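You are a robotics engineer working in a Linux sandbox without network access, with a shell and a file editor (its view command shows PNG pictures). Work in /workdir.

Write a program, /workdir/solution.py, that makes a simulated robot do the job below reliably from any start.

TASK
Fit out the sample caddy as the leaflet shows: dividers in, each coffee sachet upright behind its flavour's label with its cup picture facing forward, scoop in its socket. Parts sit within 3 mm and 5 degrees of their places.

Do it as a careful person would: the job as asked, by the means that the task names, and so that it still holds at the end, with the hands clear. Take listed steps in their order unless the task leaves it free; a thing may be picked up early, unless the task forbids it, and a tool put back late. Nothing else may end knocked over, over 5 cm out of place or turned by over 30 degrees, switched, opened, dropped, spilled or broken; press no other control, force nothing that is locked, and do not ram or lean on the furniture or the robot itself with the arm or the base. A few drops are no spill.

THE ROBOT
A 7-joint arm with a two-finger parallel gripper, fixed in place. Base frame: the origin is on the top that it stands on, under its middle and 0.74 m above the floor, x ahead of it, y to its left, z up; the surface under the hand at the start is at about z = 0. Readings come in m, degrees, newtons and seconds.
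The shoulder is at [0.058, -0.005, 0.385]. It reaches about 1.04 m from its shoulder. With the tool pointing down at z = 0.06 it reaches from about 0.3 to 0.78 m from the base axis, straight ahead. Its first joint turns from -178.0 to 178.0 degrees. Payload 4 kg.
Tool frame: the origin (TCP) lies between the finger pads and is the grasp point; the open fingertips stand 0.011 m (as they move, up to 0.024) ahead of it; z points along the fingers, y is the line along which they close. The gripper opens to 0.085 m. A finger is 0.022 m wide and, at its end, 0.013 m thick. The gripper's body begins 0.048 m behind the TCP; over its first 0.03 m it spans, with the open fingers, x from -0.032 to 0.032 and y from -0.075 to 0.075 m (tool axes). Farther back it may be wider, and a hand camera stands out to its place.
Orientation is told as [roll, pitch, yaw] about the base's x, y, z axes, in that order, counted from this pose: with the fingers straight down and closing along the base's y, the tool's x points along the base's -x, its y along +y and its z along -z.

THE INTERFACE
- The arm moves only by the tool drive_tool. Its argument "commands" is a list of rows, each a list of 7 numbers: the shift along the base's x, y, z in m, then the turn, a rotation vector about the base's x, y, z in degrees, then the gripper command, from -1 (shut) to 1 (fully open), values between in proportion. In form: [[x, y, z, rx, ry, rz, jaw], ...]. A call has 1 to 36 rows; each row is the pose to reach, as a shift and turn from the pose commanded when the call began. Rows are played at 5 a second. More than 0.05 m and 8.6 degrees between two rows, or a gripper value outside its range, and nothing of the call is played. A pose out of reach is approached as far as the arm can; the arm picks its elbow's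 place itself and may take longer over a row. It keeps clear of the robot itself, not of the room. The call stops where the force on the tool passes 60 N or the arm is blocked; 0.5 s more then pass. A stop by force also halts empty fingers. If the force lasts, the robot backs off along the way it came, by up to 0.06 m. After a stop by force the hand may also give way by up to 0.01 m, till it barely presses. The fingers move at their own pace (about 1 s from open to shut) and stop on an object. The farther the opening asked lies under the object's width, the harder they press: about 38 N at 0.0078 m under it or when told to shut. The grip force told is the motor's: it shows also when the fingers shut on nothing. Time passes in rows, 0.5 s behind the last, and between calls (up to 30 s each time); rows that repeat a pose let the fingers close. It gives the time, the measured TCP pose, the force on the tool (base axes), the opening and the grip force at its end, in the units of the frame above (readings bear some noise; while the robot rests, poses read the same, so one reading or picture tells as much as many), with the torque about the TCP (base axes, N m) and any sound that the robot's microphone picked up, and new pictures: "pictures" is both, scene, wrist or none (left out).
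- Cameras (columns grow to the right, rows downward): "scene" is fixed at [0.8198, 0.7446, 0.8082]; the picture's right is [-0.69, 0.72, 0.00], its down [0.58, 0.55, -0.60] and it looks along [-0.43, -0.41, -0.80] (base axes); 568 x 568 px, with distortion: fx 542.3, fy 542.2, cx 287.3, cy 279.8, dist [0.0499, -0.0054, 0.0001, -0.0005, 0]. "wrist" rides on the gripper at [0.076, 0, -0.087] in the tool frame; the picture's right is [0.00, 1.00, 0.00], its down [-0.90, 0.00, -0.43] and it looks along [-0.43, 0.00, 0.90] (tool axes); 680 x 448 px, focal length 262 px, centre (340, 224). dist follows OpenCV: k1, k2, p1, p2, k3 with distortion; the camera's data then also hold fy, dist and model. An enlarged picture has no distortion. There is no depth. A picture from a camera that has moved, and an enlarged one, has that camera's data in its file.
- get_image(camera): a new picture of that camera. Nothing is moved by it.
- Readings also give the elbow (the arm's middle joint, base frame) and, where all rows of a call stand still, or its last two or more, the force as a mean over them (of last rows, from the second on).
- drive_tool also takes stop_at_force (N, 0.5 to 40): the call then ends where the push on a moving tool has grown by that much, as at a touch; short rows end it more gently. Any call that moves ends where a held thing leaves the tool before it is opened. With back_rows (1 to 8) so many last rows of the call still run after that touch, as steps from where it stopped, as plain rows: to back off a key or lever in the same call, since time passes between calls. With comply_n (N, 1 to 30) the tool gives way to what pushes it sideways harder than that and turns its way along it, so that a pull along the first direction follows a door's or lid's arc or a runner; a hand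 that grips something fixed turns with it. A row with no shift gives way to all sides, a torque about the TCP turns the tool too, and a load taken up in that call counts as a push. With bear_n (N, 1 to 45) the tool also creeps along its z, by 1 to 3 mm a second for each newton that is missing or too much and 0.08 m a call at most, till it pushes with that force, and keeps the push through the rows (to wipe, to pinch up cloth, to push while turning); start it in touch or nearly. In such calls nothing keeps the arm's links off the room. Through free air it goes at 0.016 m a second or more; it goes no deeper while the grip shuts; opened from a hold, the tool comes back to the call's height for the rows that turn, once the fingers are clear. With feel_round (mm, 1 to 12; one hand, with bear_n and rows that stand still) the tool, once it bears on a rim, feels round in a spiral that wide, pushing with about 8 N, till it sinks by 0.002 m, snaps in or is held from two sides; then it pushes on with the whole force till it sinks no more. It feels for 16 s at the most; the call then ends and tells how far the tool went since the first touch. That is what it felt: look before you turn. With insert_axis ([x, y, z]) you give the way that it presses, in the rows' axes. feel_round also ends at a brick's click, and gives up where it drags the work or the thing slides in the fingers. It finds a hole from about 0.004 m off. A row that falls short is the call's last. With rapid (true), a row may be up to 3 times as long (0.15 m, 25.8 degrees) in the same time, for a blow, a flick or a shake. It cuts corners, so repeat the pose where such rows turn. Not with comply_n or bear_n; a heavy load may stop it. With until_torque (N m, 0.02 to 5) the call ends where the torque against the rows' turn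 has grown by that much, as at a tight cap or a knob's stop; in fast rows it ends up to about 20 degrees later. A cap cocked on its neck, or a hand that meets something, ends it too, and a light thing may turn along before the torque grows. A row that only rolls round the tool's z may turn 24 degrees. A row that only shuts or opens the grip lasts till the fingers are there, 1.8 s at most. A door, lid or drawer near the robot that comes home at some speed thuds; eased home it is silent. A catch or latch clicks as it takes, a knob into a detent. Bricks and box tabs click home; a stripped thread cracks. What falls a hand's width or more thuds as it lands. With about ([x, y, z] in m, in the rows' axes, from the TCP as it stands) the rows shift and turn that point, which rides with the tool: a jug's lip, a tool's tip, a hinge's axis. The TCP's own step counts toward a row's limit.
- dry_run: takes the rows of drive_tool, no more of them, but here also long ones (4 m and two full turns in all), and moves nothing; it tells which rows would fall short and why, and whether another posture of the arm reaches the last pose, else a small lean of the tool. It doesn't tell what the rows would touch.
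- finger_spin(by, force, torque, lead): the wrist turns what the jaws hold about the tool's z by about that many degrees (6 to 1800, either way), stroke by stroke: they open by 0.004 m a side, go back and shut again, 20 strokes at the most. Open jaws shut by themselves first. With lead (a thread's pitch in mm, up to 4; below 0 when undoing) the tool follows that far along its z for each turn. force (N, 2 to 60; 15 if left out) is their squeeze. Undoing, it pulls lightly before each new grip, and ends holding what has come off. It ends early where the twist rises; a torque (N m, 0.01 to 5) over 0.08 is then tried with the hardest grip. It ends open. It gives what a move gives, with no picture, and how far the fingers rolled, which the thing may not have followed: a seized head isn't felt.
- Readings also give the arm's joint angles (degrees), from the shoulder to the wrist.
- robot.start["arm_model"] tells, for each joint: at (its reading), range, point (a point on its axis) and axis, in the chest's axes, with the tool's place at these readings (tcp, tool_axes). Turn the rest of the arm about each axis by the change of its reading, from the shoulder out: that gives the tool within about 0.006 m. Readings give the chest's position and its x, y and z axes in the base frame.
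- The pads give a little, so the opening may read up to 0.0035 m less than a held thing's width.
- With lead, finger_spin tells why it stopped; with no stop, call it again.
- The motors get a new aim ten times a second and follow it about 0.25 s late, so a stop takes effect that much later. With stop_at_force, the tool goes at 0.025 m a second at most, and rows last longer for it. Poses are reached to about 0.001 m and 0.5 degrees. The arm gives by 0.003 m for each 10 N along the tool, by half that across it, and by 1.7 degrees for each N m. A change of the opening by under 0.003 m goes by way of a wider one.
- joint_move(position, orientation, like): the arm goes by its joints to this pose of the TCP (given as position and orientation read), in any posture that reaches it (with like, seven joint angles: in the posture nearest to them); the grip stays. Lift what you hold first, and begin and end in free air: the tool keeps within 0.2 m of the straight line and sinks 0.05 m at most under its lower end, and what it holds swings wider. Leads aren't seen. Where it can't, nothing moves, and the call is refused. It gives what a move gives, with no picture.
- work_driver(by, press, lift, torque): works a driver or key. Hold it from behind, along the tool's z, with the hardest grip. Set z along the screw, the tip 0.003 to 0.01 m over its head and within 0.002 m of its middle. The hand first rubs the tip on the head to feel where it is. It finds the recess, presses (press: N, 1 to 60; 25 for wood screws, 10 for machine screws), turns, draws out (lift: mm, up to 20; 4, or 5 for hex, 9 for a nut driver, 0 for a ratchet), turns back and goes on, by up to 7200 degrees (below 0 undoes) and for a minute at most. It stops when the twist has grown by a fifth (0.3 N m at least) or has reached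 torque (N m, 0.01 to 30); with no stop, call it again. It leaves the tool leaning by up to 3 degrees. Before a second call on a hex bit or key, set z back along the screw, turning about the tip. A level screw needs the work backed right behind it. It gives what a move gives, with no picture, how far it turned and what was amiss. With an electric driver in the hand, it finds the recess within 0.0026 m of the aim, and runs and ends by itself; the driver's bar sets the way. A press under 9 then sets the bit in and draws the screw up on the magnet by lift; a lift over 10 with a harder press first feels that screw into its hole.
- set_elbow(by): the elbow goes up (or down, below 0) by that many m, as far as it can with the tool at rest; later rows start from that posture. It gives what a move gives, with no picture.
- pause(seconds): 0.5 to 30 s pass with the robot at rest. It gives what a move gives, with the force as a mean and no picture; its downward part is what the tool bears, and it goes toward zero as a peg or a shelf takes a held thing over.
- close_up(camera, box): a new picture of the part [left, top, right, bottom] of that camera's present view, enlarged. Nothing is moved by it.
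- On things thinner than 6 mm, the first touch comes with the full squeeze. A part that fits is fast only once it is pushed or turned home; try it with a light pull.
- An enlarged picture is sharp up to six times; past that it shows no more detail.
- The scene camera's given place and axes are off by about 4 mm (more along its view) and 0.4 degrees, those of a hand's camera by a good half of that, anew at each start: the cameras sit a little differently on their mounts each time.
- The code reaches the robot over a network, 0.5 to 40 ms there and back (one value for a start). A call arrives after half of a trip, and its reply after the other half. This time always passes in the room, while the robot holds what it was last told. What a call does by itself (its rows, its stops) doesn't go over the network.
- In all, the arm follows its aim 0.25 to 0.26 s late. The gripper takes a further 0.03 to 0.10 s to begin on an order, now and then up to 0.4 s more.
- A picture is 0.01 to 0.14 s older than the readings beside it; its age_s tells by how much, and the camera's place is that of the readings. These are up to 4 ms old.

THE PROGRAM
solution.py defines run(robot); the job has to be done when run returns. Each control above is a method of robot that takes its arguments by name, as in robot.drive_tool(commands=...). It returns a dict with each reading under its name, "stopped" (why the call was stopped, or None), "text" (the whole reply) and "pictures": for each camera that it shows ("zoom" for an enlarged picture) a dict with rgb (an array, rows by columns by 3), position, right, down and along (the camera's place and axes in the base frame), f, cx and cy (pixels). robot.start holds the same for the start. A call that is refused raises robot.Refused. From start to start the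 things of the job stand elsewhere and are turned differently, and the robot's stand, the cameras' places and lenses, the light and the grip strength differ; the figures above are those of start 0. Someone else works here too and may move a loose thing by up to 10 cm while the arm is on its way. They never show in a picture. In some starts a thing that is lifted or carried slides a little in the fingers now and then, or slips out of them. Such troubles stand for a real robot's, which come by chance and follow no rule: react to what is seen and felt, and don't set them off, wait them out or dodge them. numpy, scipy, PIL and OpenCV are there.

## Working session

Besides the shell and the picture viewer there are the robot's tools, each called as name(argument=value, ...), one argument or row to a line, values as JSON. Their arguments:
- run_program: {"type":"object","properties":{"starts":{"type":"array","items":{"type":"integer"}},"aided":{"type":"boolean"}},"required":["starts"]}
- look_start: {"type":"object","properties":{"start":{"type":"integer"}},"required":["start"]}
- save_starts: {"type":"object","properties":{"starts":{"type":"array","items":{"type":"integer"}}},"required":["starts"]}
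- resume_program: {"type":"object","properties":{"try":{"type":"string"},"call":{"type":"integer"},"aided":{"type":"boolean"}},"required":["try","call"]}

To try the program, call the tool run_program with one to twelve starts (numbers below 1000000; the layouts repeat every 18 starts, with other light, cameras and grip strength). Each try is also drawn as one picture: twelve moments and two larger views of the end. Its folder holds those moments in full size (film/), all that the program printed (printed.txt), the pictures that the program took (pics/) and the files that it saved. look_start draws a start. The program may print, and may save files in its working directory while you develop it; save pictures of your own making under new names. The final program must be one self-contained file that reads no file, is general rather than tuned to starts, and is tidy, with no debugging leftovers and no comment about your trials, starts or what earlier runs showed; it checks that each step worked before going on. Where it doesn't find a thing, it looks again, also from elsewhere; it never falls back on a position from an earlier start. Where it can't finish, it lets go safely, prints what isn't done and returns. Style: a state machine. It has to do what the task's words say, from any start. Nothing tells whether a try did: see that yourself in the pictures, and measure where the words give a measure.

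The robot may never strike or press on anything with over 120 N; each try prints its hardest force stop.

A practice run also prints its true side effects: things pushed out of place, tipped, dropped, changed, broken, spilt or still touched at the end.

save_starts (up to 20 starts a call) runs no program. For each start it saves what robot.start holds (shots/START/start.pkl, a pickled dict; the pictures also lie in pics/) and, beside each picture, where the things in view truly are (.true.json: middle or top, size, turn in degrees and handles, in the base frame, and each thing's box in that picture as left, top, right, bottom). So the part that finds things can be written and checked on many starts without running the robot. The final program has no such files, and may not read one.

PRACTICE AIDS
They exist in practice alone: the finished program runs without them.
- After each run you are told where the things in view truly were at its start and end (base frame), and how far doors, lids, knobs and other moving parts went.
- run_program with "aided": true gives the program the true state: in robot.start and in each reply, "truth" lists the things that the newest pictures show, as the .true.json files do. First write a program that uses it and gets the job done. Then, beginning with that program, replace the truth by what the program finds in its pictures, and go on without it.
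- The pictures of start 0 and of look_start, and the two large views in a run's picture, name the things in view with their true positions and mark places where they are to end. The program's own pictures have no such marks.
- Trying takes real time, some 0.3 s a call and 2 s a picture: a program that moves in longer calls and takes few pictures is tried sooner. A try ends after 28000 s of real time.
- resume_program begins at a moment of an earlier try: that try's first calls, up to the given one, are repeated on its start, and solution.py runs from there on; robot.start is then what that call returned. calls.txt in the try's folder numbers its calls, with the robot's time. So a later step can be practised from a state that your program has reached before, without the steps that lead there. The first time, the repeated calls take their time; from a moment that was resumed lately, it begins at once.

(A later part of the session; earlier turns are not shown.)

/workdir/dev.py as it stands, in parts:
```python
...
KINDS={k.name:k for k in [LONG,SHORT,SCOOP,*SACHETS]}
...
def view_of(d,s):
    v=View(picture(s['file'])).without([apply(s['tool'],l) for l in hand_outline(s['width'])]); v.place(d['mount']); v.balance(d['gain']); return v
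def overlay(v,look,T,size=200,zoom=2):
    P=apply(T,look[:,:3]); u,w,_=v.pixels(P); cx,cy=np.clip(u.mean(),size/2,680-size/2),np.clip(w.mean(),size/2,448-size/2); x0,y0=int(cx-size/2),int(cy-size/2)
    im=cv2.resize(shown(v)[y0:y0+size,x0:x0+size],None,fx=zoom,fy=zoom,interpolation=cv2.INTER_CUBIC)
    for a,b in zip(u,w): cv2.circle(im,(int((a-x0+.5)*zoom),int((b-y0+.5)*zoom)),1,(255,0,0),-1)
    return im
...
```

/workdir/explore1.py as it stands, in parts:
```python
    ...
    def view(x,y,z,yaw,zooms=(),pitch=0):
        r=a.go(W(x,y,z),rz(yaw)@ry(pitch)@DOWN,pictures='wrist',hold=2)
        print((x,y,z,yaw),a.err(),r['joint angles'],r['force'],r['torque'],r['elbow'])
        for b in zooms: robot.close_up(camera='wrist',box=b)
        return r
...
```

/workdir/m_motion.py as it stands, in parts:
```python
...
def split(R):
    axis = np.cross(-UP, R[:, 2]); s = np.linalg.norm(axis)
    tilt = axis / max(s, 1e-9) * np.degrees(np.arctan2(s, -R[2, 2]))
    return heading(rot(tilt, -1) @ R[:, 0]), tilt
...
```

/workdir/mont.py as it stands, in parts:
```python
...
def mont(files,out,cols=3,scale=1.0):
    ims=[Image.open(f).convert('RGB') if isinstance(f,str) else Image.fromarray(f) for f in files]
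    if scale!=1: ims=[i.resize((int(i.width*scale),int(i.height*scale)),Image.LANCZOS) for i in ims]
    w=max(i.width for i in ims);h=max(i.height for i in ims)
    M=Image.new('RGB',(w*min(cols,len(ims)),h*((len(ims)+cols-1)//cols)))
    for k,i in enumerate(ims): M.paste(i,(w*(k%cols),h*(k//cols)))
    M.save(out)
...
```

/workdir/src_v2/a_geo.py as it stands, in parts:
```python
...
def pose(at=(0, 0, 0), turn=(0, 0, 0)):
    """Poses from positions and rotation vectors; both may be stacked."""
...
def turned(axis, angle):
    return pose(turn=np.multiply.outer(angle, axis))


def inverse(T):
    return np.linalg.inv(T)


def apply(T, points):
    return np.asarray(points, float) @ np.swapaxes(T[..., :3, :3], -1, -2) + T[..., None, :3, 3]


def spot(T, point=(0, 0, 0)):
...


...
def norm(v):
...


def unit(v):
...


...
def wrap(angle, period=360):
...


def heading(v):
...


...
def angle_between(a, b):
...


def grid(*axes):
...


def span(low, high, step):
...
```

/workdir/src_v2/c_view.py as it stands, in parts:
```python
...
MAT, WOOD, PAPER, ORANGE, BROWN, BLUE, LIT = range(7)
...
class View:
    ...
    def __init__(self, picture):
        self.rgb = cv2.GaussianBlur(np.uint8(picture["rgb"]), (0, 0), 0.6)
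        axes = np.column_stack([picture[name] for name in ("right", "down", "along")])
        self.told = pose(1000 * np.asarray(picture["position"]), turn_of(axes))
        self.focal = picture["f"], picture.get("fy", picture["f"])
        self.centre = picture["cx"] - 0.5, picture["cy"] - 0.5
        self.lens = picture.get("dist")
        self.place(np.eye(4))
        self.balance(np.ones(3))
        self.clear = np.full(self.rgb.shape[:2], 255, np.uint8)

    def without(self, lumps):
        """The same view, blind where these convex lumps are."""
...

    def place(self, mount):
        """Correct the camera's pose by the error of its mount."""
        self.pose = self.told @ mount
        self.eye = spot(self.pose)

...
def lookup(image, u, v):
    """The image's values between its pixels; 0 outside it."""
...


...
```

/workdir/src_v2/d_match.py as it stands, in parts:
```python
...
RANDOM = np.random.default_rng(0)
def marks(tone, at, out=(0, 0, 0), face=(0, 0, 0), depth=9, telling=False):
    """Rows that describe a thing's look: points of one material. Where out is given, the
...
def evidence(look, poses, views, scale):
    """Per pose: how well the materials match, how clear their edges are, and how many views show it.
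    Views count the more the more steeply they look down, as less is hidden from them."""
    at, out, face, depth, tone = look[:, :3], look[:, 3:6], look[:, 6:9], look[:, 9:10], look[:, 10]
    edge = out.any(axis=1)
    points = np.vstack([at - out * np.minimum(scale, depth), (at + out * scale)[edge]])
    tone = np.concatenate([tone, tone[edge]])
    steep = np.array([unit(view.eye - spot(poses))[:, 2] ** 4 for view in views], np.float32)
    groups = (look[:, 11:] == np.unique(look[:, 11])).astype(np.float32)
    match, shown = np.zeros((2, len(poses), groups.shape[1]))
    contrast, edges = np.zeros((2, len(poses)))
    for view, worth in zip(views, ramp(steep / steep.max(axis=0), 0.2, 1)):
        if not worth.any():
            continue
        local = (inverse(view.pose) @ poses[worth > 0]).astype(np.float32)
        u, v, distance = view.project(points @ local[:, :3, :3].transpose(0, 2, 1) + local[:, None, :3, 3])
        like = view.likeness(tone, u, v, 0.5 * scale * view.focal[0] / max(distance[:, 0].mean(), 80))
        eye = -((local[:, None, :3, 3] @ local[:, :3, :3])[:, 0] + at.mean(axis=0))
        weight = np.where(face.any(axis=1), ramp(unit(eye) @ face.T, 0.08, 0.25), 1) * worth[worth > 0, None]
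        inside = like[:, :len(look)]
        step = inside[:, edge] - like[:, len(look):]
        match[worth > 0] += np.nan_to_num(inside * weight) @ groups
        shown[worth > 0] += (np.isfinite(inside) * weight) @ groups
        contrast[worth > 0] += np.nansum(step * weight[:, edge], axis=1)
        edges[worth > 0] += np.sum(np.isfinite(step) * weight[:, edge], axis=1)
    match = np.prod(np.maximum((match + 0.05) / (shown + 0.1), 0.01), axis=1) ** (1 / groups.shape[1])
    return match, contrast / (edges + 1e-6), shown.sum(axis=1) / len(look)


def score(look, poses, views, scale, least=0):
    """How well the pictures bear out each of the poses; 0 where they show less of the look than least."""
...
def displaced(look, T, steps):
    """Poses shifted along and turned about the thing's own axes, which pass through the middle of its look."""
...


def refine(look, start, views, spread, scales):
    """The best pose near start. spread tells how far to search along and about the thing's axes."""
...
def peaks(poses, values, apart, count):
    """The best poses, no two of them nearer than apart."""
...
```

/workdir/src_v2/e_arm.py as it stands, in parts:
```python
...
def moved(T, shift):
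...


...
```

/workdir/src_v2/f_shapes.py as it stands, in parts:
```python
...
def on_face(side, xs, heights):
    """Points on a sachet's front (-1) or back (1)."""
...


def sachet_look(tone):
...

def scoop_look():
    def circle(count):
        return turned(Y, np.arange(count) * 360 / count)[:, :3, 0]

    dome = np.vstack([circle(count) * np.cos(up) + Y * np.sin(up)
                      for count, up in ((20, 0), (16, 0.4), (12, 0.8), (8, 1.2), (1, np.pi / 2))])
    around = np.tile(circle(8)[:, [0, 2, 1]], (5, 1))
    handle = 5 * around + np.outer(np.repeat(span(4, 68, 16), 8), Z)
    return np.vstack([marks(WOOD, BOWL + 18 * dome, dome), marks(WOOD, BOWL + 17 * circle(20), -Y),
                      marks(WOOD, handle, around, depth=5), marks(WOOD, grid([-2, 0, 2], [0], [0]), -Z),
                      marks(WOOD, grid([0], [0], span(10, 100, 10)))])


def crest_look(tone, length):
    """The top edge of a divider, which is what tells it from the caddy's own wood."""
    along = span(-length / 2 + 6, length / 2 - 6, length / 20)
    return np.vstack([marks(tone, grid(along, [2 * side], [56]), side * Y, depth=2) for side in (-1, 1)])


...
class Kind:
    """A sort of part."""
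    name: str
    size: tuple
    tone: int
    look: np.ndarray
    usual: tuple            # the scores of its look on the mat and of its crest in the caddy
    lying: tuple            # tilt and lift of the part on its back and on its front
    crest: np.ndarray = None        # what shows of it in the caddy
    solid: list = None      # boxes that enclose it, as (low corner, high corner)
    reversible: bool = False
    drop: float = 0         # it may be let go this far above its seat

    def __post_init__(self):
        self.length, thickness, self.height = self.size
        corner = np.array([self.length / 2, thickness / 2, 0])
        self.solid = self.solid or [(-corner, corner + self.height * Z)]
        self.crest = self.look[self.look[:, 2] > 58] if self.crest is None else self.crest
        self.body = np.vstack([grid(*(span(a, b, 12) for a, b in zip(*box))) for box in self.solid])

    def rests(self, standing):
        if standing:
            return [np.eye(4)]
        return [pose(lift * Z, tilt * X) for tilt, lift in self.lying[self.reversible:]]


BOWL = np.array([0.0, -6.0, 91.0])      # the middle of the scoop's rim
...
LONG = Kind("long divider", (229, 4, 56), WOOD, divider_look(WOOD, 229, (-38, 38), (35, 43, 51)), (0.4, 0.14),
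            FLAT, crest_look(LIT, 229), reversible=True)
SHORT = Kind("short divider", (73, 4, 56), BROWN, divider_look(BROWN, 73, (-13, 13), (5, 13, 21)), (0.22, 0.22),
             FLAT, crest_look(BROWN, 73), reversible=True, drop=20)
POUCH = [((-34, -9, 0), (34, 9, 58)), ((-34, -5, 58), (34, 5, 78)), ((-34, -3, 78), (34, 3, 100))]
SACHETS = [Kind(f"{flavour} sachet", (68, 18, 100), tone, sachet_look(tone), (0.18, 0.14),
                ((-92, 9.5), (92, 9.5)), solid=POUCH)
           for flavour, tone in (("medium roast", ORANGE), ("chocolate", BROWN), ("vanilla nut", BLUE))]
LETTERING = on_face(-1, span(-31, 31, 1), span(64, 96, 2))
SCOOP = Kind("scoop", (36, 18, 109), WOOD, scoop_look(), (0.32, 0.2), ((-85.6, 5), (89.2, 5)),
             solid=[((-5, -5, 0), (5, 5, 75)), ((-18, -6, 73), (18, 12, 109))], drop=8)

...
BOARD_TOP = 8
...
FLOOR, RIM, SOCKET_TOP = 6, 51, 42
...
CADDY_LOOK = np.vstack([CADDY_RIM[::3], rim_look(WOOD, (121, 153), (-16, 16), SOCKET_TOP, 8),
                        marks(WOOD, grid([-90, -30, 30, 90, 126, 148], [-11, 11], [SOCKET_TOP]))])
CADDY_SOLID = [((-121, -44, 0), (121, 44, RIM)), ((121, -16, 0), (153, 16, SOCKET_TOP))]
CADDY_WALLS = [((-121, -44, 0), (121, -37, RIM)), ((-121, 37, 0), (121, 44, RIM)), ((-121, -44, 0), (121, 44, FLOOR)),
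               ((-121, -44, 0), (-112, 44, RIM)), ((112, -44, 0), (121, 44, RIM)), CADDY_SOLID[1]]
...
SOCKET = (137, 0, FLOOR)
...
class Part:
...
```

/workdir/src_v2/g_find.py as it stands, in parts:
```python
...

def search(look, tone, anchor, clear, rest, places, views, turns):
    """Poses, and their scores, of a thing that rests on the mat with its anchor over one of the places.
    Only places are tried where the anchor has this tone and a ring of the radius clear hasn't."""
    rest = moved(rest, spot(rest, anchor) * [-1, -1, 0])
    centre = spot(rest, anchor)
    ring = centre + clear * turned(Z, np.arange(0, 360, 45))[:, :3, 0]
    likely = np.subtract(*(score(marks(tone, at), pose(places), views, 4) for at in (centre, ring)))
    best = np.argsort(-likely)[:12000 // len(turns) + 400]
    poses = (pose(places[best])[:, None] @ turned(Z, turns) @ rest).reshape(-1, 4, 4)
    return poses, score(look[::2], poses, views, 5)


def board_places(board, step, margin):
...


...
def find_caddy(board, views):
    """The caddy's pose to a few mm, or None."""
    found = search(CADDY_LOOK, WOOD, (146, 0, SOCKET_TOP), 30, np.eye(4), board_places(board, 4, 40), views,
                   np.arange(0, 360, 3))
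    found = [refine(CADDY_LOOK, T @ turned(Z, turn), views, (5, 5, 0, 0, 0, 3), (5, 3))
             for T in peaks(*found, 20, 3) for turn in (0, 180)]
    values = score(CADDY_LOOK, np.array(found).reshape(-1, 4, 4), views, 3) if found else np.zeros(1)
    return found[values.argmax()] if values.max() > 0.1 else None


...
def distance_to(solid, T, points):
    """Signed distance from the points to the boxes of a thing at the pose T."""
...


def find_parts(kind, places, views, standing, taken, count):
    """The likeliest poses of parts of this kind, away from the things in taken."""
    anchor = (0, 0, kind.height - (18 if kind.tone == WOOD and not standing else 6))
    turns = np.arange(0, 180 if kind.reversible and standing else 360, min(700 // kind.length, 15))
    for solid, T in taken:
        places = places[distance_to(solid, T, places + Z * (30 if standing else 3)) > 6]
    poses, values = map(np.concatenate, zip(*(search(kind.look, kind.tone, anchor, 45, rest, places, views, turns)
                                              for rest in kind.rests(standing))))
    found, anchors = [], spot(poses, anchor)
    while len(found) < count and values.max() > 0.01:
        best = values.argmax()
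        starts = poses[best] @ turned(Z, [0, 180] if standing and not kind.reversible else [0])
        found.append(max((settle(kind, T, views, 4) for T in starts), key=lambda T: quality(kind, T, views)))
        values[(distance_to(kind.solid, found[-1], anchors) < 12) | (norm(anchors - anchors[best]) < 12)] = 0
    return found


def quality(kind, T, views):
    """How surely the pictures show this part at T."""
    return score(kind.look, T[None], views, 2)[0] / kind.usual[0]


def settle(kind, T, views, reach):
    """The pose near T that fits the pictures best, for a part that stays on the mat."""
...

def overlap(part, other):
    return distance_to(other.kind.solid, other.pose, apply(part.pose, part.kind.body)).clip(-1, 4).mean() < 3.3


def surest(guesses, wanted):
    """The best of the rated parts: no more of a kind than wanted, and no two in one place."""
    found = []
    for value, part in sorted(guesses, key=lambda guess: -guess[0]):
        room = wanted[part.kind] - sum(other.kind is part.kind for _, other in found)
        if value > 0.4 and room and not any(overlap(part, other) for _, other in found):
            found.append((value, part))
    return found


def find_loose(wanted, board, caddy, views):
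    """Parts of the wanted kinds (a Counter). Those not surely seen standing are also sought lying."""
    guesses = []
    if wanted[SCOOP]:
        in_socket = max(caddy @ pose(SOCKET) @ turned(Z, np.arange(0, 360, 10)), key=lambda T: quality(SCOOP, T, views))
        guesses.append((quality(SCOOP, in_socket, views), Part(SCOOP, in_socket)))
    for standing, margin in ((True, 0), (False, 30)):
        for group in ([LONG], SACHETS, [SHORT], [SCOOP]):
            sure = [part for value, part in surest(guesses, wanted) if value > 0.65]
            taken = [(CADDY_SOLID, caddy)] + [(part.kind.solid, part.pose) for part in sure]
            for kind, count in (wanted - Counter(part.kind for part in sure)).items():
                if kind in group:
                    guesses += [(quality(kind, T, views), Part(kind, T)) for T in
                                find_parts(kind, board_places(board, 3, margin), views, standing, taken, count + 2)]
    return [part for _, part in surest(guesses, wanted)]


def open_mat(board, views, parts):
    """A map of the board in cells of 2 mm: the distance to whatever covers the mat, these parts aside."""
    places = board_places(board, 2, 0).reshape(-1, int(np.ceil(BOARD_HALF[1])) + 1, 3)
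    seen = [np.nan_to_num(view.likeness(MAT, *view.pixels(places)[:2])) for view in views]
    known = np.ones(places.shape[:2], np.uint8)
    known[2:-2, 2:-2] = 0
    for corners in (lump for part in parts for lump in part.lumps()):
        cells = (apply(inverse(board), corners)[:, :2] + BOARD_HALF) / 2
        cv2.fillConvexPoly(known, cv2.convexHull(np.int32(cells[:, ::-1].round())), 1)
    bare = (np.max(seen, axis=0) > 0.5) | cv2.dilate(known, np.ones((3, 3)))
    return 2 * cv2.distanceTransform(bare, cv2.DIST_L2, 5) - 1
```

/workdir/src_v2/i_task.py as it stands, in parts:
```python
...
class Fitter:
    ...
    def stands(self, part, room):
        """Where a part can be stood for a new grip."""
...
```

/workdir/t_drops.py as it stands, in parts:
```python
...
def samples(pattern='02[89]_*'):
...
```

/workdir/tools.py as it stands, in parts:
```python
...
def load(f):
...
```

View /tmp/m.png

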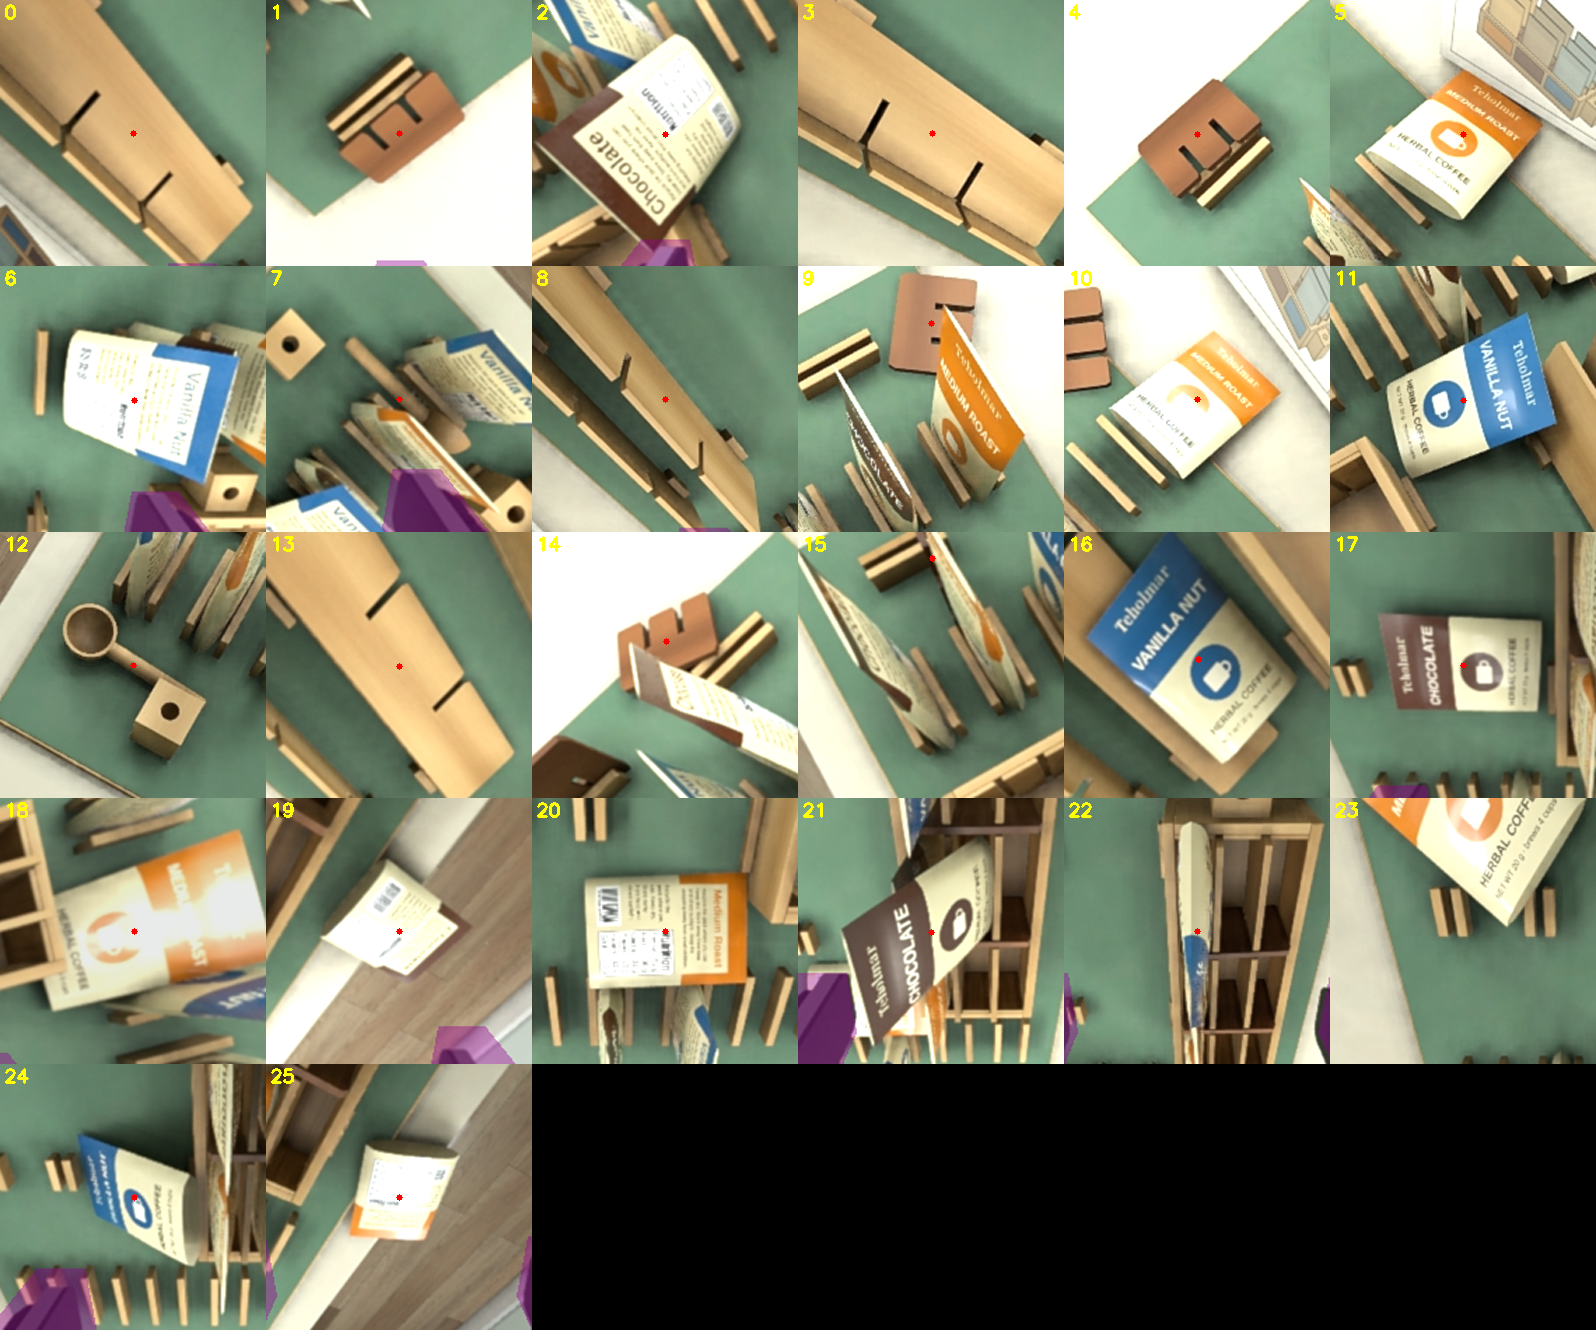

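```bash
cd /workdir && cat > /tmp/a.py <<'EOF'
exec(open('t_drops.py').read().split("if __name__")[0])
S=samples(); print(S[2]['t']); print(S[14]['t']); print(S[12]['t'])
# print of a sachet: rectified front and back from lying samples
EOF
python3 /tmp/a.py; grep -h "TAKE_STOCK" runs/026_*/log.txt | cut -c1-700 | head -4; grep -h "SHORT\|short\|LOST\|SURVEY\|low" runs/026_start69/log.txt | cut -c1-200 | head -30
```

```text
{'name': 'chocolate sachet', 'centre': [0.55, 0.371, 0.061], 'size': [0.068, 0.018, 0.1], 'yaw': -180.0, 'tilt': 52, 'foot_top_z': [0.004, 0.117]}
{'name': 'short divider', 'centre': [0.707, 0.317, 0.014], 'size': [0.073, 0.004, 0.056], 'yaw': -116.0, 'tilt': 75, 'foot_top_z': [0.0, 0.028]}
{'name': 'coffee scoop', 'centre': [0.128, 0.446, 0.014], 'size': [0.036, 0.018, 0.109], 'yaw': -1.0, 'tilt': 85, 'foot_top_z': [0.001, 0.028]}
MEASURE>TAKE_STOCK #24 t38 cpu6 [ -4.3 -74.7   0.    0.1   0. ] [-2.5  1.6 -3. ] [1.9 1.5 1. ]
TAKE_STOCK>CHOOSE #24 t38 cpu25 |van [-205, 0, 0, 0, 0] 2.0 |med [-204, -55, 0, 180, 0] 1.5 |van [216, 55, 0, 0, 0] 1.4 |cho [216, 1, 0, 180, 0] 1.4 |med [216, -54, 0, 1, 0] 1.3 |cho [-204, 55, 0, 0, 0] 1.3 |van [216, -109, 0, 0, 0] 1.2 |lon [0, 65, 0, 0, 0] 1.1 |sho [-304, -70, 0, -90, 0] 1.1 |lon [1, 115, 0, -180, 0] 1.1 |sco [311, -49, 0, -1, 0] 1.1 |med [-205, 111, 0, 0, 0] 0.7 |sho [-306, 70, 0, -90, 0] 0.6 |cho [-204, -110, 0, 0, 0] 0.6
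MEASURE>TAKE_STOCK #25 t45 cpu7 [ -6.6 -75.5   0.   -0.4   0. ] [ 0.3 -2.6 -4.3] [-0.1  1.9  1.2]
TAKE_STOCK>CHOOSE #25 t45 cpu22 |van [-206, 1, 0, 0, 0] 2.0 |cho [214, -2, 0, 180, 0] 1.9 |med [-206, -54, 0, 179, 0] 1.6 |van [214, 53, 0, 0, 0] 1.5 |van [214, -112, 0, 0, 0] 1.3 |med [214, -57, 0, 0, 0] 1.3 |lon [-1, 65, 0, 0, 0] 1.2 |cho [-206, 56, 0, 0, 0] 1.2 |lon [0, 115, 0, 0, 0] 1.2 |cho [-207, -109, 0, 0, 0] 1.1 |sho [-306, 72, 0, -91, 0] 1.1 |sco [308, -52, 0, -1, 0] 0.9 |sho [-307, -68, 0, -90, 0] 0.8 |med [-205, 111, 0, 0, 0] 0.7
LOCATE>SURVEY #1 t0 cpu2
SURVEY>MEASURE #18 t20 cpu1
      low [ 0.5  0.4 -0.2] aim [ 0.4 -0.2] end 0 calls 9 F [-0.3 -0.6  0.3] 
      low [-0.6  0.6 -0.1] aim [ 0.  -0.1] end 0 calls 4 F [-0.4  0.3  0.1] 
CHOOSE>AIM #76 t132 cpu0 short divider left slots
      low [ 0.7 -1.2 43.8] aim [-0.  -1.1] end 1 calls 5 F [-2.2 -0.9  5.4] 
      low [-2.2 -1.7 16.5] aim [-2.  -1.1] end 0 calls 6 F [-0.9 -0.5  1.7] 
CHOOSE>AIM #107 t182 cpu0 short divider right slots
CARRY>SURVEY #116 t198 cpu0 w 10.7 [ 30.  44.  22.  99. -23.  56.   4.]
SURVEY>MEASURE #133 t216 cpu1
CHOOSE>AIM #139 t230 cpu2 short divider right slots detour [-24.3  34.9   2.  120.   90. ]
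      low [-0.3  1.6  1.2] aim [0. 0.] end 0 calls 4 F [-0.   0.3  0.4] 
CHOOSE>AIM #155 t280 cpu0 short divider right slots detour [-306.6   71.1    0.    89.9    0. ]
      low [ 0.3 -1.1 14.2] aim [0. 0.] end 0 calls 3 F [-0.5  0.9  1. ] 
      low [-0.3  1.2 14.3] aim [-0.   1.5] end 0 calls 3 F [ 0.2 -0.4  0. ] 
      low [-0.9 -1.9 14.4] aim [ 0.  -1.5] end 0 calls 3 F [-0.4  0.2 -0.2] 
      low [ 2.3  0.9 14.1] aim [2.5 0. ] end 0 calls 3 F [ 0.1 -0.6 -0.4] 
      low [-2.4  0.3 13.9] aim [-2.5 -0. ] end 0 calls 3 F [ 0.1 -0.9  0.3] 
      low [ 6.   1.2 14.1] aim [5. 0.] end 0 calls 4 F [0. 0. 0.] 
      low [-5.1  0.8 14.1] aim [-5. -0.] end 0 calls 3 F [ 0.4 -0.8 -0.4] 
      low [ 0.   2.1 14.1] aim [-0.  3.] end 0 calls 4 F [-0.   0.1  0.8] 
      low [ 0.8 -3.8 14.3] aim [ 0. -3.] end 0 calls 3 F [-0.3  0.2 -0.2] 
      low [ 7.4 -0.  13.9] aim [7.5 0. ] end 0 calls 3 F [-0.8 -0.4 -0.4] 
      low [-7.5 -0.3 14.2] aim [-7.5 -0. ] end 0 calls 3 F [-0.2 -0.9 -0.8] 
      low [10.9 -0.3 14. ] aim [10. -0.] end 0 calls 3 F [0.2 0.5 0.2] 
      low [-9.9 -0.5 13.8] aim [-10.   0.] end 0 calls 4 F [-1.1 -0.3  0.9] 
      low [-0.4  1.8 14. ] aim [-0.   1.5] end 0 calls 3 F [ 0.6 -0.1 -0.4] 
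      low [ 0.3 -2.4 14.2] aim [ 0.  -1.5] end 0 calls 4 F [ 0.1 -0.6  0.7] 
      low [ 2.3  1.7 14.1] aim [2.5 0. ] end 0 calls 3 F [ 0.3  0.1 -0.2] 
      low [0.5 0.6 0.6] aim [0. 0.] end 0 calls 4 F [-0.5  0.7  0.6] 
```

```bash
cd /workdir && python3 - <<'EOF'
import re
p='src/c_view.py'; s=open(p).read()
s=s.replace('''        self.clear = np.full(self.rgb.shape[:2], 255, np.uint8)
''','''        self.clear = np.full(self.rgb.shape[:2], 255, np.uint8)
        self.sight = None
''')
s=s.replace('''    def place(self, mount):
''','''    def among(self, things):
        """The same view, seeing no farther than the first of these things (boxes and a pose) at each pixel."""
        view, (height, width) = copy(self), self.clear.shape
        pixels = grid(np.arange(0, height + 3, 3), np.arange(0, width + 3, 3))[:, ::-1]
        rays = np.column_stack([(pixels - self.centre) / self.focal, np.ones(len(pixels))]) @ self.pose[:3, :3].T
        sight = np.full(len(rays), 999.0)
        for solid, T in things:
            for box in solid:
                walls = (np.array(box)[:, None] - spot(inverse(T), self.eye)) / (rays @ T[:3, :3] + 1e-9)
                near, far = walls.min(axis=0).max(axis=1), walls.max(axis=0).min(axis=1)
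                sight = np.where((0 < near) & (near < far), np.minimum(sight, near + 4), sight)
        view.sight = np.float32(sight).reshape(-1, (width + 5) // 3)
        return view

    def place(self, mount):
''')
open(p,'w').write(s)
p='src/d_match.py'; s=open(p).read()
s=s.replace('''        eye = -((local''','''        if view.sight is not None:
            like[distance > lookup(view.sight, u / 3, v / 3)] = np.nan
        eye = -((local''')
open(p,'w').write(s)
EOF
cat > t_stray.py <<'EOF'
exec(open('t_drops.py').read().split("if __name__")[0])
exec(open('w_stray.py').read())
def setup(s):
    things=[(CADDY_WALLS,s['d']['caddy'])]+[(KINDS[n].solid,T) for n,T in s['x']['parts']]
    return things,[view_of(s['d'],x).among(things) for x in s['shots']]
def error(s,T):
    k,t=s['kind'],s['t']; c=spot(T,(0,3*(k is SCOOP),k.height/2)); e=(c-1000*np.array(t['centre']))@T[:3,:3]
    return e,round(angle_between(T[:3,2],Z)-t['tilt']),round(wrap(heading(T[:3,0])-t['yaw'],180 if k.reversible else 360))
if __name__=='__main__':
    S=samples(); which=[int(a) for a in sys.argv[1:]] or range(len(S))
    for i in which:
        s=S[i]; k=s['kind']; things,views=setup(s); t0=time.time()
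        found=find_strays(k,s['d']['board'],views,things)
        q=[stray_quality(k,T,views) for T in found]; o=np.argsort(q)[::-1]
        print(i,k.name[:5],'t%.0f'%(time.time()-t0),*[(round(q[j],2),*error(s,found[j])) for j in o[:1]],'| next',[(round(float(q[j]),2),int(norm(error(s,found[j])[0]))) for j in o[1:4]],flush=True)
        if len(found):
            pickle.dump(found[o[0]],open(f'/tmp/stray{i}.pkl','wb'))
EOF
cat > w_stray.py <<'EOF'
def pouch_look(tone):
    along = span(-30, 30, 7.5)
    return np.vstack([sachet_look(tone), *(look for side, band in ((-1, 58), (1, 88)) for look in (
        marks(tone, on_face(side, along, [band]), -Z, side * Y),
        marks(PAPER, on_face(side, along, [0]), -Z, side * Y),
        marks(PAPER, on_face(side, [-24, -8, 8, 24], [8, 22]), face=side * Y)))])
for k in KINDS.values():
    k.whole = pouch_look(k.tone) if k in SACHETS else k.look
    k.anchor = (0,0,94) if k in SACHETS else BOWL + 5*Y if k is SCOOP else (0,0,36)

def stray_quality(kind,T,views): return score(kind.whole,T[None],views,2)[0]/kind.usual[0]

def possible(kind, poses, things):
    core = grid(*(span(a, b, 40) for a, b in zip(kind.body.min(axis=0), kind.body.max(axis=0)))) * [kind is not SCOOP, 0, 1]
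    points = apply(poses, core)
    ok = points[..., 2].min(axis=1) > -8
    return ok

def find_strays(kind, board, views, things):
    places = (board_places(board, 6, 80)[:, None] + np.outer(span(-6, 140, 6), Z)).reshape(-1, 3)
    likely = score(marks(kind.tone, (0, 0, 0)), pose(places), views, 4)
    places = places[np.argsort(-likely)[:20000]]; likely=np.sort(likely)[::-1][:20000]
    for solid, T in things:
        likely[distance_to(solid, T, places) < 5] = 0
    n=200000
    at = places[RANDOM.choice(len(places), n, p=likely**4/np.sum(likely**4))]
    poses = pose(at, Rotation.random(n, RANDOM).as_rotvec(degrees=True)) @ pose(-np.array(kind.anchor))
    turn = 600/max(kind.length,kind.height)
    for scale,keep,look in ((8,3000,kind.whole[::3]),(6,1500,kind.whole[::2]),(5,1000,kind.whole[::2]),(4,0,kind.whole[::2])):
        poses = poses[possible(kind, poses, things)]
        values = score(look, poses, views, scale)
        if not keep: break
        best = poses[np.argsort(-values)[:keep]]
        poses = np.repeat(best, 12, axis=0)
        steps = RANDOM.normal(size=(len(poses), 6)) * scale/8*np.array([6,6,6,10,1.5*turn,1.5*turn]); steps[::12]=0
        poses = displaced(kind.whole, poses, steps)
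    starts = peaks(poses, values, 20, 4)
    return [free_fit(kind,T,views) for T in starts]

def free_fit(kind,T,views):
    turn = 300/max(kind.length,kind.height)
    spread=np.array([3,3,3,5,turn,turn])
    T=refine(kind.whole,T,views,spread,(4,2)); T=refine(kind.whole,T,views,spread/3,(2,1.5))
    return T
EOF
(timeout 560 python3 t_stray.py 0 1 2 3 4 5 6 7 8 9 10 11 12 > /tmp/o1 2>&1 &  timeout 560 python3 t_stray.py 13 14 15 16 17 18 19 20 21 22 23 24 25 > /tmp/o2 2>&1; wait); cat /tmp/o1 /tmp/o2 | sed 's/np.float64//g;s/array//g'
```

```text
0 long  t11 ((1.3), ([  53.59, -103.9 , -126.05]), 40, 78) | next [(1.1, 189), (0.97, 182), (0.74, 186)]
1 short t11 ((1.51), ([  40.86, -206.06, -172.76]), -12, -40) | next [(1.24, 1), (1.1, 282), (0.84, 298)]
2 choco t14 ((0.8), ([-62.98, -10.29, 171.31]), 35, 179) | next [(0.59, 183), (0.58, 186), (0.56, 210)]
3 long  t10 ((1.35), ([  98.17,   38.87, -143.94]), 15, 25) | next [(1.33, 171), (1.31, 148), (0.72, 275)]
4 short t11 ((1.41), ([  20.95,  120.49, -162.87]), -10, 84) | next [(1.29, 141), (0.96, 213), (0.92, 222)]
5 mediu t15 ((0.86), ([  0.38,  -5.11, -54.85]), -58, 179) | next [(0.8, 1), (0.57, 56), (0.5, 255)]
6 vanil t18 ((2.42), ([ 0.48, -0.14, -0.3 ]), 0, 0) | next [(2.42, 0), (2.42, 0), (1.13, 14)]
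7 scoop t8 ((0.96), ([ -65.91,  -63.04, -102.53]), 93, 33) | next [(0.9, 156), (0.83, 197), (0.73, 205)]
8 long  t9 ((0.93), ([  -1.96, -138.87,  -95.25]), 49, -1) | next [(0.83, 159), (0.73, 166), (0.6, 160)]
9 short t9 ((3.03), ([ 176.72,  -33.41, -190.98]), -13, 2) | next [(1.84, 282), (1.69, 250), (1.58, 271)]
10 mediu t13 ((0.83), ([ 0.5 , -0.98,  0.76]), -3, 1) | next [(0.46, 296), (0.45, 292), (0.37, 164)]
11 vanil t16 ((2.52), ([ 0.54, -0.06,  0.88]), -1, 0) | next [(2.52, 1), (2.52, 1), (2.3, 1)]
12 scoop t14 ((1.4), ([ -99.37,  -90.84, -108.64]), 87, -143) | next [(1.35, 171), (1.29, 132), (1.19, 168)]
13 long  t11 ((1.27), ([ 63.42,   8.68, 133.74]), -39, -83) | next [(1.27, 158), (1.16, 155), (0.66, 155)]
14 short t10 ((2.98), ([169.79,  27.7 , -91.66]), 4, 82) | next [(2.71, 173), (2.5, 185), (1.93, 145)]
15 short t11 ((1.85), ([ 93.61,  -5.64, -21.5 ]), -9, -50) | next [(1.61, 86), (1.42, 85), (0.76, 237)]
16 vanil t11 ((1.87), ([0.4 , 0.34, 0.66]), 1, 0) | next [(1.12, 57), (1.12, 57), (0.57, 72)]
17 choco t14 ((2.69), ([-0.68, -0.  , -1.03]), 0, 0) | next [(2.68, 1), (0.79, 285), (0.59, 274)]
18 mediu t13 ((1.64), ([-0.3 ,  0.85,  0.57]), 0, 0) | next [(1.32, 183), (0.98, 188), (0.94, 189)]
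19 choco t15 ((1.34), ([ 14.29,  10.63, 369.75]), -36, 8) | next [(1.17, 367), (1.01, 374), (0.78, 375)]
20 mediu t18 ((1.44), ([ 0.53, -0.14,  0.38]), 0, -1) | next [(1.44, 0), (1.43, 0), (1.43, 0)]
21 choco t13 ((2.0), ([ 0.48,  0.39, -0.07]), -1, 0) | next [(0.83, 58), (0.54, 173), (0.41, 185)]
22 vanil t13 ((1.65), ([-0.2 ,  1.17,  0.62]), 1, -3) | next [(1.2, 166), (0.51, 166), (0.45, 166)]
23 mediu t15 ((1.47), ([ 1.43, -0.48, -3.96]), 2, 179) | next [(0.73, 32), (0.6, 288), (0.53, 71)]
24 vanil t14 ((1.35), ([-0.75, -1.4 , -0.28]), 2, 0) | next [(0.6, 71), (0.6, 19), (0.54, 109)]
25 mediu t9 ((0.74), ([-0.66,  2.78, -0.08]), -3, 0) | next [(0.74, 106), (0.66, 92), (0.36, 76)]
```

```bash
cd /workdir && python3 - <<'EOF'
p='src/d_match.py'; s=open(p).read()
s=s.replace('''    steep = np.array([unit(view.eye - spot(poses))[:, 2] ** 4 for view in views], np.float32)''','''    steep = np.float32([unit(view.eye - spot(poses))[:, 2] ** (4 if view.sight is None else 1) for view in views])''')
open(p,'w').write(s)
p='w_stray.py'; s=open(p).read()
s=s.replace("score(kind.whole,T[None],views,2)[0]","score(kind.whole,T[None],views,2,LEAST(kind))[0]")
s=s.replace("pose(places), views, 4)","pose(places), views, 4, 1.5)")
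s=s.replace("score(look, poses, views, scale)","score(look, poses, views, scale, LEAST(kind))")
s+='''
LEAST=lambda k:1.5 if k.reversible else 0.9
'''
open(p,'w').write(s)
EOF
cat > run_stray.sh <<'EOF'
(timeout 560 python3 t_stray.py 0 1 2 3 4 5 6 7 8 9 10 11 12 > /tmp/o1 2>&1 &  timeout 560 python3 t_stray.py 13 14 15 16 17 18 19 20 21 22 23 24 25 > /tmp/o2 2>&1; wait); cat /tmp/o1 /tmp/o2 | sed 's/np.float64//g;s/array//g'
EOF
bash run_stray.sh
cat > /tmp/show.py <<'EOF'
exec(open('t_stray.py').read().split("if __name__=='__main__':\n    S=samples(); which")[0])
S=samples(); ims=[]
for i in map(int,sys.argv[1:]):
    s=S[i]; T=pickle.load(open(f'/tmp/stray{i}.pkl','rb')); th,vs=setup(s)
    for v in vs:
        im=overlay(v,s['kind'].whole,T,200,2); cv2.putText(im,str(i),(4,18),0,.6,(255,255,0),2); ims.append(cv2.resize(im,None,fx=.65,fy=.65,interpolation=cv2.INTER_AREA))
mont(ims,'/tmp/m.png',4 if len(ims)<17 else 8)
EOF
```

```text
0 long  t14 ((1.11), ([ 0.62, -1.93,  0.85]), 45, 0) | next [(0.98, 194), (0.95, 13), (0.58, 151)]
1 short t13 ((1.27), ([0.8 , 1.86, 0.51]), 3, 0) | next [(1.27, 2), (1.26, 1), (0.79, 8)]
2 choco t15 ((1.24), ([-0.12, -0.42,  0.1 ]), 1, 0) | next [(1.23, 0), (0.48, 237), (0.46, 236)]
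3 long  t13 ((1.24), ([-0.51, -2.32,  0.88]), 44, 0) | next [(1.23, 2), (1.04, 12), (0.93, 9)]
4 short t10 ((1.39), ([-136.2 ,   29.25,   21.65]), -105, 2) | next [(1.07, 141), (1.01, 135), (0.85, 10)]
5 mediu t16 ((0.82), ([-0.1 , -0.07, -1.05]), -4, 1) | next [(0.81, 1), (0.81, 1), (0.49, 56)]
6 vanil t17 ((2.46), ([ 0.46, -0.19, -0.32]), 0, 0) | next [(2.45, 0), (2.45, 0), (1.13, 14)]
7 scoop t18 ((0.81), ([ -69.48,  -60.61, -110.13]), 93, 31) | next [(0.78, 109), (0.72, 149), (0.0, 197)]
8 long  t12 ((0.9), ([  -8.13, -164.95,   68.44]), 5, 0) | next [(0.74, 141), (0.73, 165), (0.52, 139)]
9 short t13 ((1.41), ([ 0.54,  0.58, -0.7 ]), -1, 0) | next [(1.39, 1), (1.0, 223), (0.67, 11)]
10 mediu t12 ((0.85), ([ 0.52, -0.95,  0.78]), -3, 1) | next [(0.63, 56), (0.0, 292), (0.0, 241)]
11 vanil t17 ((2.53), ([ 0.51, -0.01,  0.87]), -1, 0) | next [(2.53, 1), (2.52, 1), (1.04, 57)]
12 scoop t16 ((1.6), ([-0.36, -0.75, -0.83]), 1, -1) | next [(1.6, 1), (0.87, 53), (0.83, 51)]
13 long  t14 ((1.4), ([-0.01, -0.2 ,  0.21]), -1, 1) | next [(1.19, 0), (0.78, 144), (0.61, 119)]
14 short t11 ((1.34), ([0.42, 0.51, 0.94]), -1, 0) | next [(1.31, 1), (0.78, 1), (0.62, 13)]
15 short t16 ((1.32), ([-6.76, -1.95,  8.09]), -86, -87) | next [(1.02, 14), (0.9, 4), (0.86, 2)]
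16 vanil t14 ((1.88), ([0.35, 0.36, 0.7 ]), 1, -1) | next [(1.88, 0), (1.88, 0), (0.93, 57)]
17 choco t18 ((2.67), ([-0.68, -0.03, -1.03]), 0, 0) | next [(2.67, 1), (1.17, 56), (1.17, 56)]
18 mediu t22 ((1.59), ([-0.29,  0.88,  0.57]), 0, 0) | next [(1.58, 1), (1.56, 1), (0.51, 56)]
19 choco t21 ((0.96), ([ 0.25, -0.38,  0.13]), -3, 0) | next [(0.96, 0), (0.35, 55), (0.31, 58)]
20 mediu t13 ((1.71), ([ 60.53, -66.76,  39.47]), -90, -4) | next [(1.47, 0), (1.46, 0), (1.46, 0)]
21 choco t17 ((2.02), ([ 0.45,  0.41, -0.09]), -1, 0) | next [(2.02, 0), (2.01, 0), (0.8, 44)]
22 vanil t20 ((1.77), ([-0.23,  1.22,  0.6 ]), 1, -3) | next [(1.77, 1), (1.77, 1), (1.77, 1)]
23 mediu t19 ((1.54), ([ -54.21, -146.89,   42.49]), -101, 37) | next [(0.0, 4), (0.0, 5), (0.0, 4)]
24 vanil t9 ((1.28), ([-0.57, -1.39, -0.22]), 2, 0) | next [(1.28, 1), (1.28, 1), (0.54, 2)]
25 mediu t13 ((1.39), ([ 35.54, 142.41,  55.03]), -98, 69) | next [(1.39, 156), (0.63, 2), (0.63, 2)]
```

```bash
cd /workdir && python3 - <<'EOF'
def sub(p,a,b,n=1):
    s=open(p).read(); assert s.count(a)>=1,(p,a); open(p,'w').write(s.replace(a,b) if n==0 else s.replace(a,b,n))
p='src/f_shapes.py'
sub(p,'''def scoop_look():''','''def belly_look(tone):
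    """More of a sachet's look, which a rack would hide or which tells little while it stands."""
    along = span(-30, 30, 7.5)
    return np.vstack([look for side, band in ((-1, 58), (1, 88)) for look in (
        marks(tone, on_face(side, along, [band]), -Z, side * Y),
        marks(PAPER, on_face(side, along, [0]), -Z, side * Y),
        marks(PAPER, on_face(side, [-24, -8, 8, 24], [8, 22]), face=side * Y))])


def scoop_look():''')
sub(p,'''def crest_look(tone, length):''','''def slots_look():
    """The slots of a long divider, which show dark against other wood."""
    return np.vstack([marks(LIT, grid([-38 - 2.5 * side, 38 - 2.5 * side], [0], span(33, 53, 5)), side * X)
                      for side in (-1, 1)])


def crest_look(tone, length):''')
sub(p,'''    crest: np.ndarray = None        # what shows of it in the caddy
''','''    anchor: tuple           # a point that has its tone from every side
    crest: np.ndarray = None        # what shows of it in the caddy
    more: np.ndarray = None         # what else shows of it when it has fallen
''')
sub(p,'''        self.body = np''','''        self.whole = self.look if self.more is None else np.vstack([self.look, self.more])
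        self.middle = self.height / 2 * Z
        self.body = np''')
sub(p,'''    def rests(self, standing):
        if standing:
            return [np.eye(4)]
        return [pose(lift * Z, tilt * X) for tilt, lift in self.lying[self.reversible:]]
''','''        self.rests = np.array([np.eye(4), *(pose(lift * Z, tilt * X) for tilt, lift in self.lying)])
''')
sub(p,"for box in self.solid])\n\n        self.rests","for box in self.solid])\n        self.rests")
sub(p,'FLAT, crest_look(LIT, 229), reversible=True)','FLAT, (0, 0, 28), crest_look(LIT, 229), slots_look(), reversible=True)')
sub(p,'FLAT, crest_look(BROWN, 73), reversible=True, drop=20)','FLAT, (0, 0, 38), crest_look(BROWN, 73), reversible=True, drop=20)')
sub(p,'((-92, 9.5), (92, 9.5)), solid=POUCH)','((-92, 9.5), (92, 9.5)), (0, 0, 94), more=belly_look(tone), solid=POUCH)')
sub(p,'((-85.6, 5), (89.2, 5)),\n','((-85.6, 5), (89.2, 5)), (0, 0, 91),\n')

p='src/g_find.py'
sub(p,'''def search(look, tone, anchor, clear, rest, places, views, turns):
    """Poses, and their scores, of a thing that rests on the mat with its anchor over one of the places.
    Only places are tried where the anchor has this tone and a ring of the radius clear hasn't."""
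    rest = moved(rest, spot(rest, anchor) * [-1, -1, 0])
    centre = spot(rest, anchor)
    ring = centre + clear * turned(Z, np.arange(0, 360, 45))[:, :3, 0]
''','''def search(look, tone, anchor, clear, places, views, turns):
    """Poses, and their scores, of a thing that stands on the mat with its anchor over one of the places.
    Only places are tried where the anchor has this tone and a ring of the radius clear hasn't."""
    rest = pose(np.multiply(anchor, [-1, -1, 0]))
    centre = spot(rest, anchor)
    ring = centre + clear * turned(Z, np.arange(0, 360, 45))[:, :3, 0]
''')
sub(p,'''    found = search(CADDY_LOOK, WOOD, (146, 0, SOCKET_TOP), 30, np.eye(4), board_places(board, 4, 40), views,
                   np.arange(0, 360, 3))''','''    found = search(CADDY_LOOK, WOOD, (146, 0, SOCKET_TOP), 30, board_places(board, 4, 40), views, np.arange(0, 360, 3))''')
s=open(p).read()
a=s.index('def find_parts('); b=s.index('def quality(')
s=s[:a]+'''def find_standing(kind, places, views, taken, count):
    """The likeliest poses of standing parts of this kind, away from the things in taken."""
    anchor = (0, 0, kind.height - 6)
    turns = np.arange(0, 180 if kind.reversible else 360, min(700 // kind.length, 15))
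    for solid, T in taken:
        places = places[distance_to(solid, T, places + 30 * Z) > 6]
    poses, values = search(kind.look, kind.tone, anchor, 45, places, views, turns)
    found, anchors = [], spot(poses, anchor)
    while len(found) < count and values.max() > 0.01:
        best = values.argmax()
        starts = poses[best] @ turned(Z, [0] if kind.reversible else [0, 180])
        found.append(max((settle(kind, T, views, 4) for T in starts), key=lambda T: quality(kind, T, views)))
        values[(distance_to(kind.solid, found[-1], anchors) < 12) | (norm(anchors - anchors[best]) < 12)] = 0
    return found


def find_fallen(kind, board, views, taken):
    """Rough poses of a part that may lean or lie anyhow: many are tried, and the best are varied again and again."""
    places = (board_places(board, 6, 80)[:, None] + np.outer(span(-6, 140, 6), Z)).reshape(-1, 3)
    likely = score(marks(kind.tone, (0, 0, 0)), pose(places), views, 4, 1.5)
    places, likely = places[np.argsort(-likely)[:20000]], np.sort(likely)[::-1][:20000] ** 4
    for solid, T in taken:
        likely[distance_to(solid, T, places) < 5] = 0
    places = RANDOM.choice(places, 200000, p=(likely + 1e-12) / np.sum(likely + 1e-12))
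    poses = pose(places, Rotation.random(len(places), RANDOM).as_rotvec(degrees=True)) @ pose(-np.array(kind.anchor))
    for scale, thinning, keep in ((8, 3, 3000), (6, 2, 1500), (5, 2, 1000), (4, 2, 1000)):
        poses = poses[apply(poses, kind.whole[::5, :3])[..., 2].min(axis=1) > -8]
        values = score(kind.whole[::thinning], poses, views, scale, least_shown(kind))
        best = np.argsort(-values)[:keep]
        kept, values = poses[best], values[best]
        steps = RANDOM.normal(size=(11, len(kept), 6)) * leeway(kind) * scale / 4
        poses = np.concatenate([kept, *displaced(kind.whole, kept, steps)])
    flip = pose(kind.middle) @ turned(Y if kind.reversible else Z, [0, 180]) @ pose(-kind.middle)
    return (peaks(kept, values, 20, 4)[:, None] @ flip).reshape(-1, 4, 4)


def least_shown(kind):
    """How much of a fallen part's look has to show, summed over the views. One view alone tells no depth."""
    return 1.5 if kind.reversible else 0.9


def leeway(kind):
    return np.array([3, 3, 3, 5, 300 / max(kind.size), 300 / max(kind.size)])


def fit_freely(kind, T, views):
    """How surely the pictures show a part near T, however it leans, and that part. If it is about level on the mat,
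    it is taken to rest there."""
    for reach, scales in ((1, (4, 2)), (0.3, (2, 1.5))):
        T = refine(kind.whole, T, views, reach * leeway(kind), scales)
    value = score(kind.whole, T[None], views, 2, least_shown(kind))[0] / kind.usual[0]
    for rest in turned(Z, heading(T[:3, 0])) @ kind.rests:
        rest = moved(rest, (spot(T, kind.middle) - spot(rest, kind.middle)) * [1, 1, 0] + BOARD_TOP * Z)
        if norm(apply(rest, kind.body) - apply(T, kind.body)).max() < 4:
            return value, Part(kind, rest)
    return value, Part(kind, T)


'''+s[b:]
a=s.index('def find_loose('); b=s.index('def open_mat(')
s=s[:a]+'''def solids(parts):
    return [(part.kind.solid, part.pose) for part in parts]


def find_loose(wanted, doubted, board, caddy, seated, views):
    """Parts of the wanted kinds (a Counter). Those not surely seen standing are sought in any pose,
    and so are all of a doubted kind."""
    guesses = []
    if wanted[SCOOP]:
        in_socket = max(caddy @ pose(SOCKET) @ turned(Z, np.arange(0, 360, 10)), key=lambda T: quality(SCOOP, T, views))
        guesses.append((quality(SCOOP, in_socket, views), Part(SCOOP, in_socket)))
    for group in ([LONG], SACHETS, [SHORT], [SCOOP]):
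        sure = [part for value, part in surest(guesses, wanted) if value > 0.65]
        for kind in (kind for kind in group if wanted[kind]):
            guesses += [(quality(kind, T, views), Part(kind, T)) for T in find_standing(
                kind, board_places(board, 3, 0), views, [(CADDY_SOLID, caddy), *solids(sure)], wanted[kind] + 2)]
    guesses = surest(guesses, wanted)
    found = [part for value, part in guesses if value > 0.65 and part.kind is not doubted]
    for kind in sorted((wanted - Counter(part.kind for part in found)).elements(), key=lambda kind: kind is doubted):
        taken = [(CADDY_WALLS, caddy), *solids(seated + found)]
        seen = [view.among(taken) for view in views]
        fits = [fit_freely(kind, part.pose, seen) for _, part in guesses if part.kind is kind and apart(part, found)]
        if not any(value > 1 and apart(part, seated + found) for value, part in fits):
            fits += [fit_freely(kind, T, seen) for T in find_fallen(kind, board, seen, taken)]
        fits = [(value, part) for value, part in fits if apart(part, seated + found)]
        found += [part for _, part in surest(fits, Counter([kind]))]
    return found


'''+s[b:]
s=s.replace('''def overlap(part, other):
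    return distance_to(other.kind.solid, other.pose, apply(part.pose, part.kind.body)).clip(-1, 4).mean() < 3.3
''','''def apart(part, others):
    """Whether the part takes up a place of its own."""
    body = apply(part.pose, part.kind.body)
    return all(distance_to(other.kind.solid, other.pose, body).clip(-1, 4).mean() > 3.3 for other in others)
''').replace("not any(overlap(part, other) for _, other in found)","apart(part, [other for _, other in found])")
open(p,'w').write(s)
EOF
grep -n "overlap\|rests(" src/*.py
```

```text
src/i_task.py:189:                      and not any(overlap(rack, other) for other in self.loose if other is not part)]
src/i_task.py:195:        return room.places_for(self.arm, part.kind, max(part.kind.rests(False), key=lambda T: T[2] @ part.pose[2]))
```

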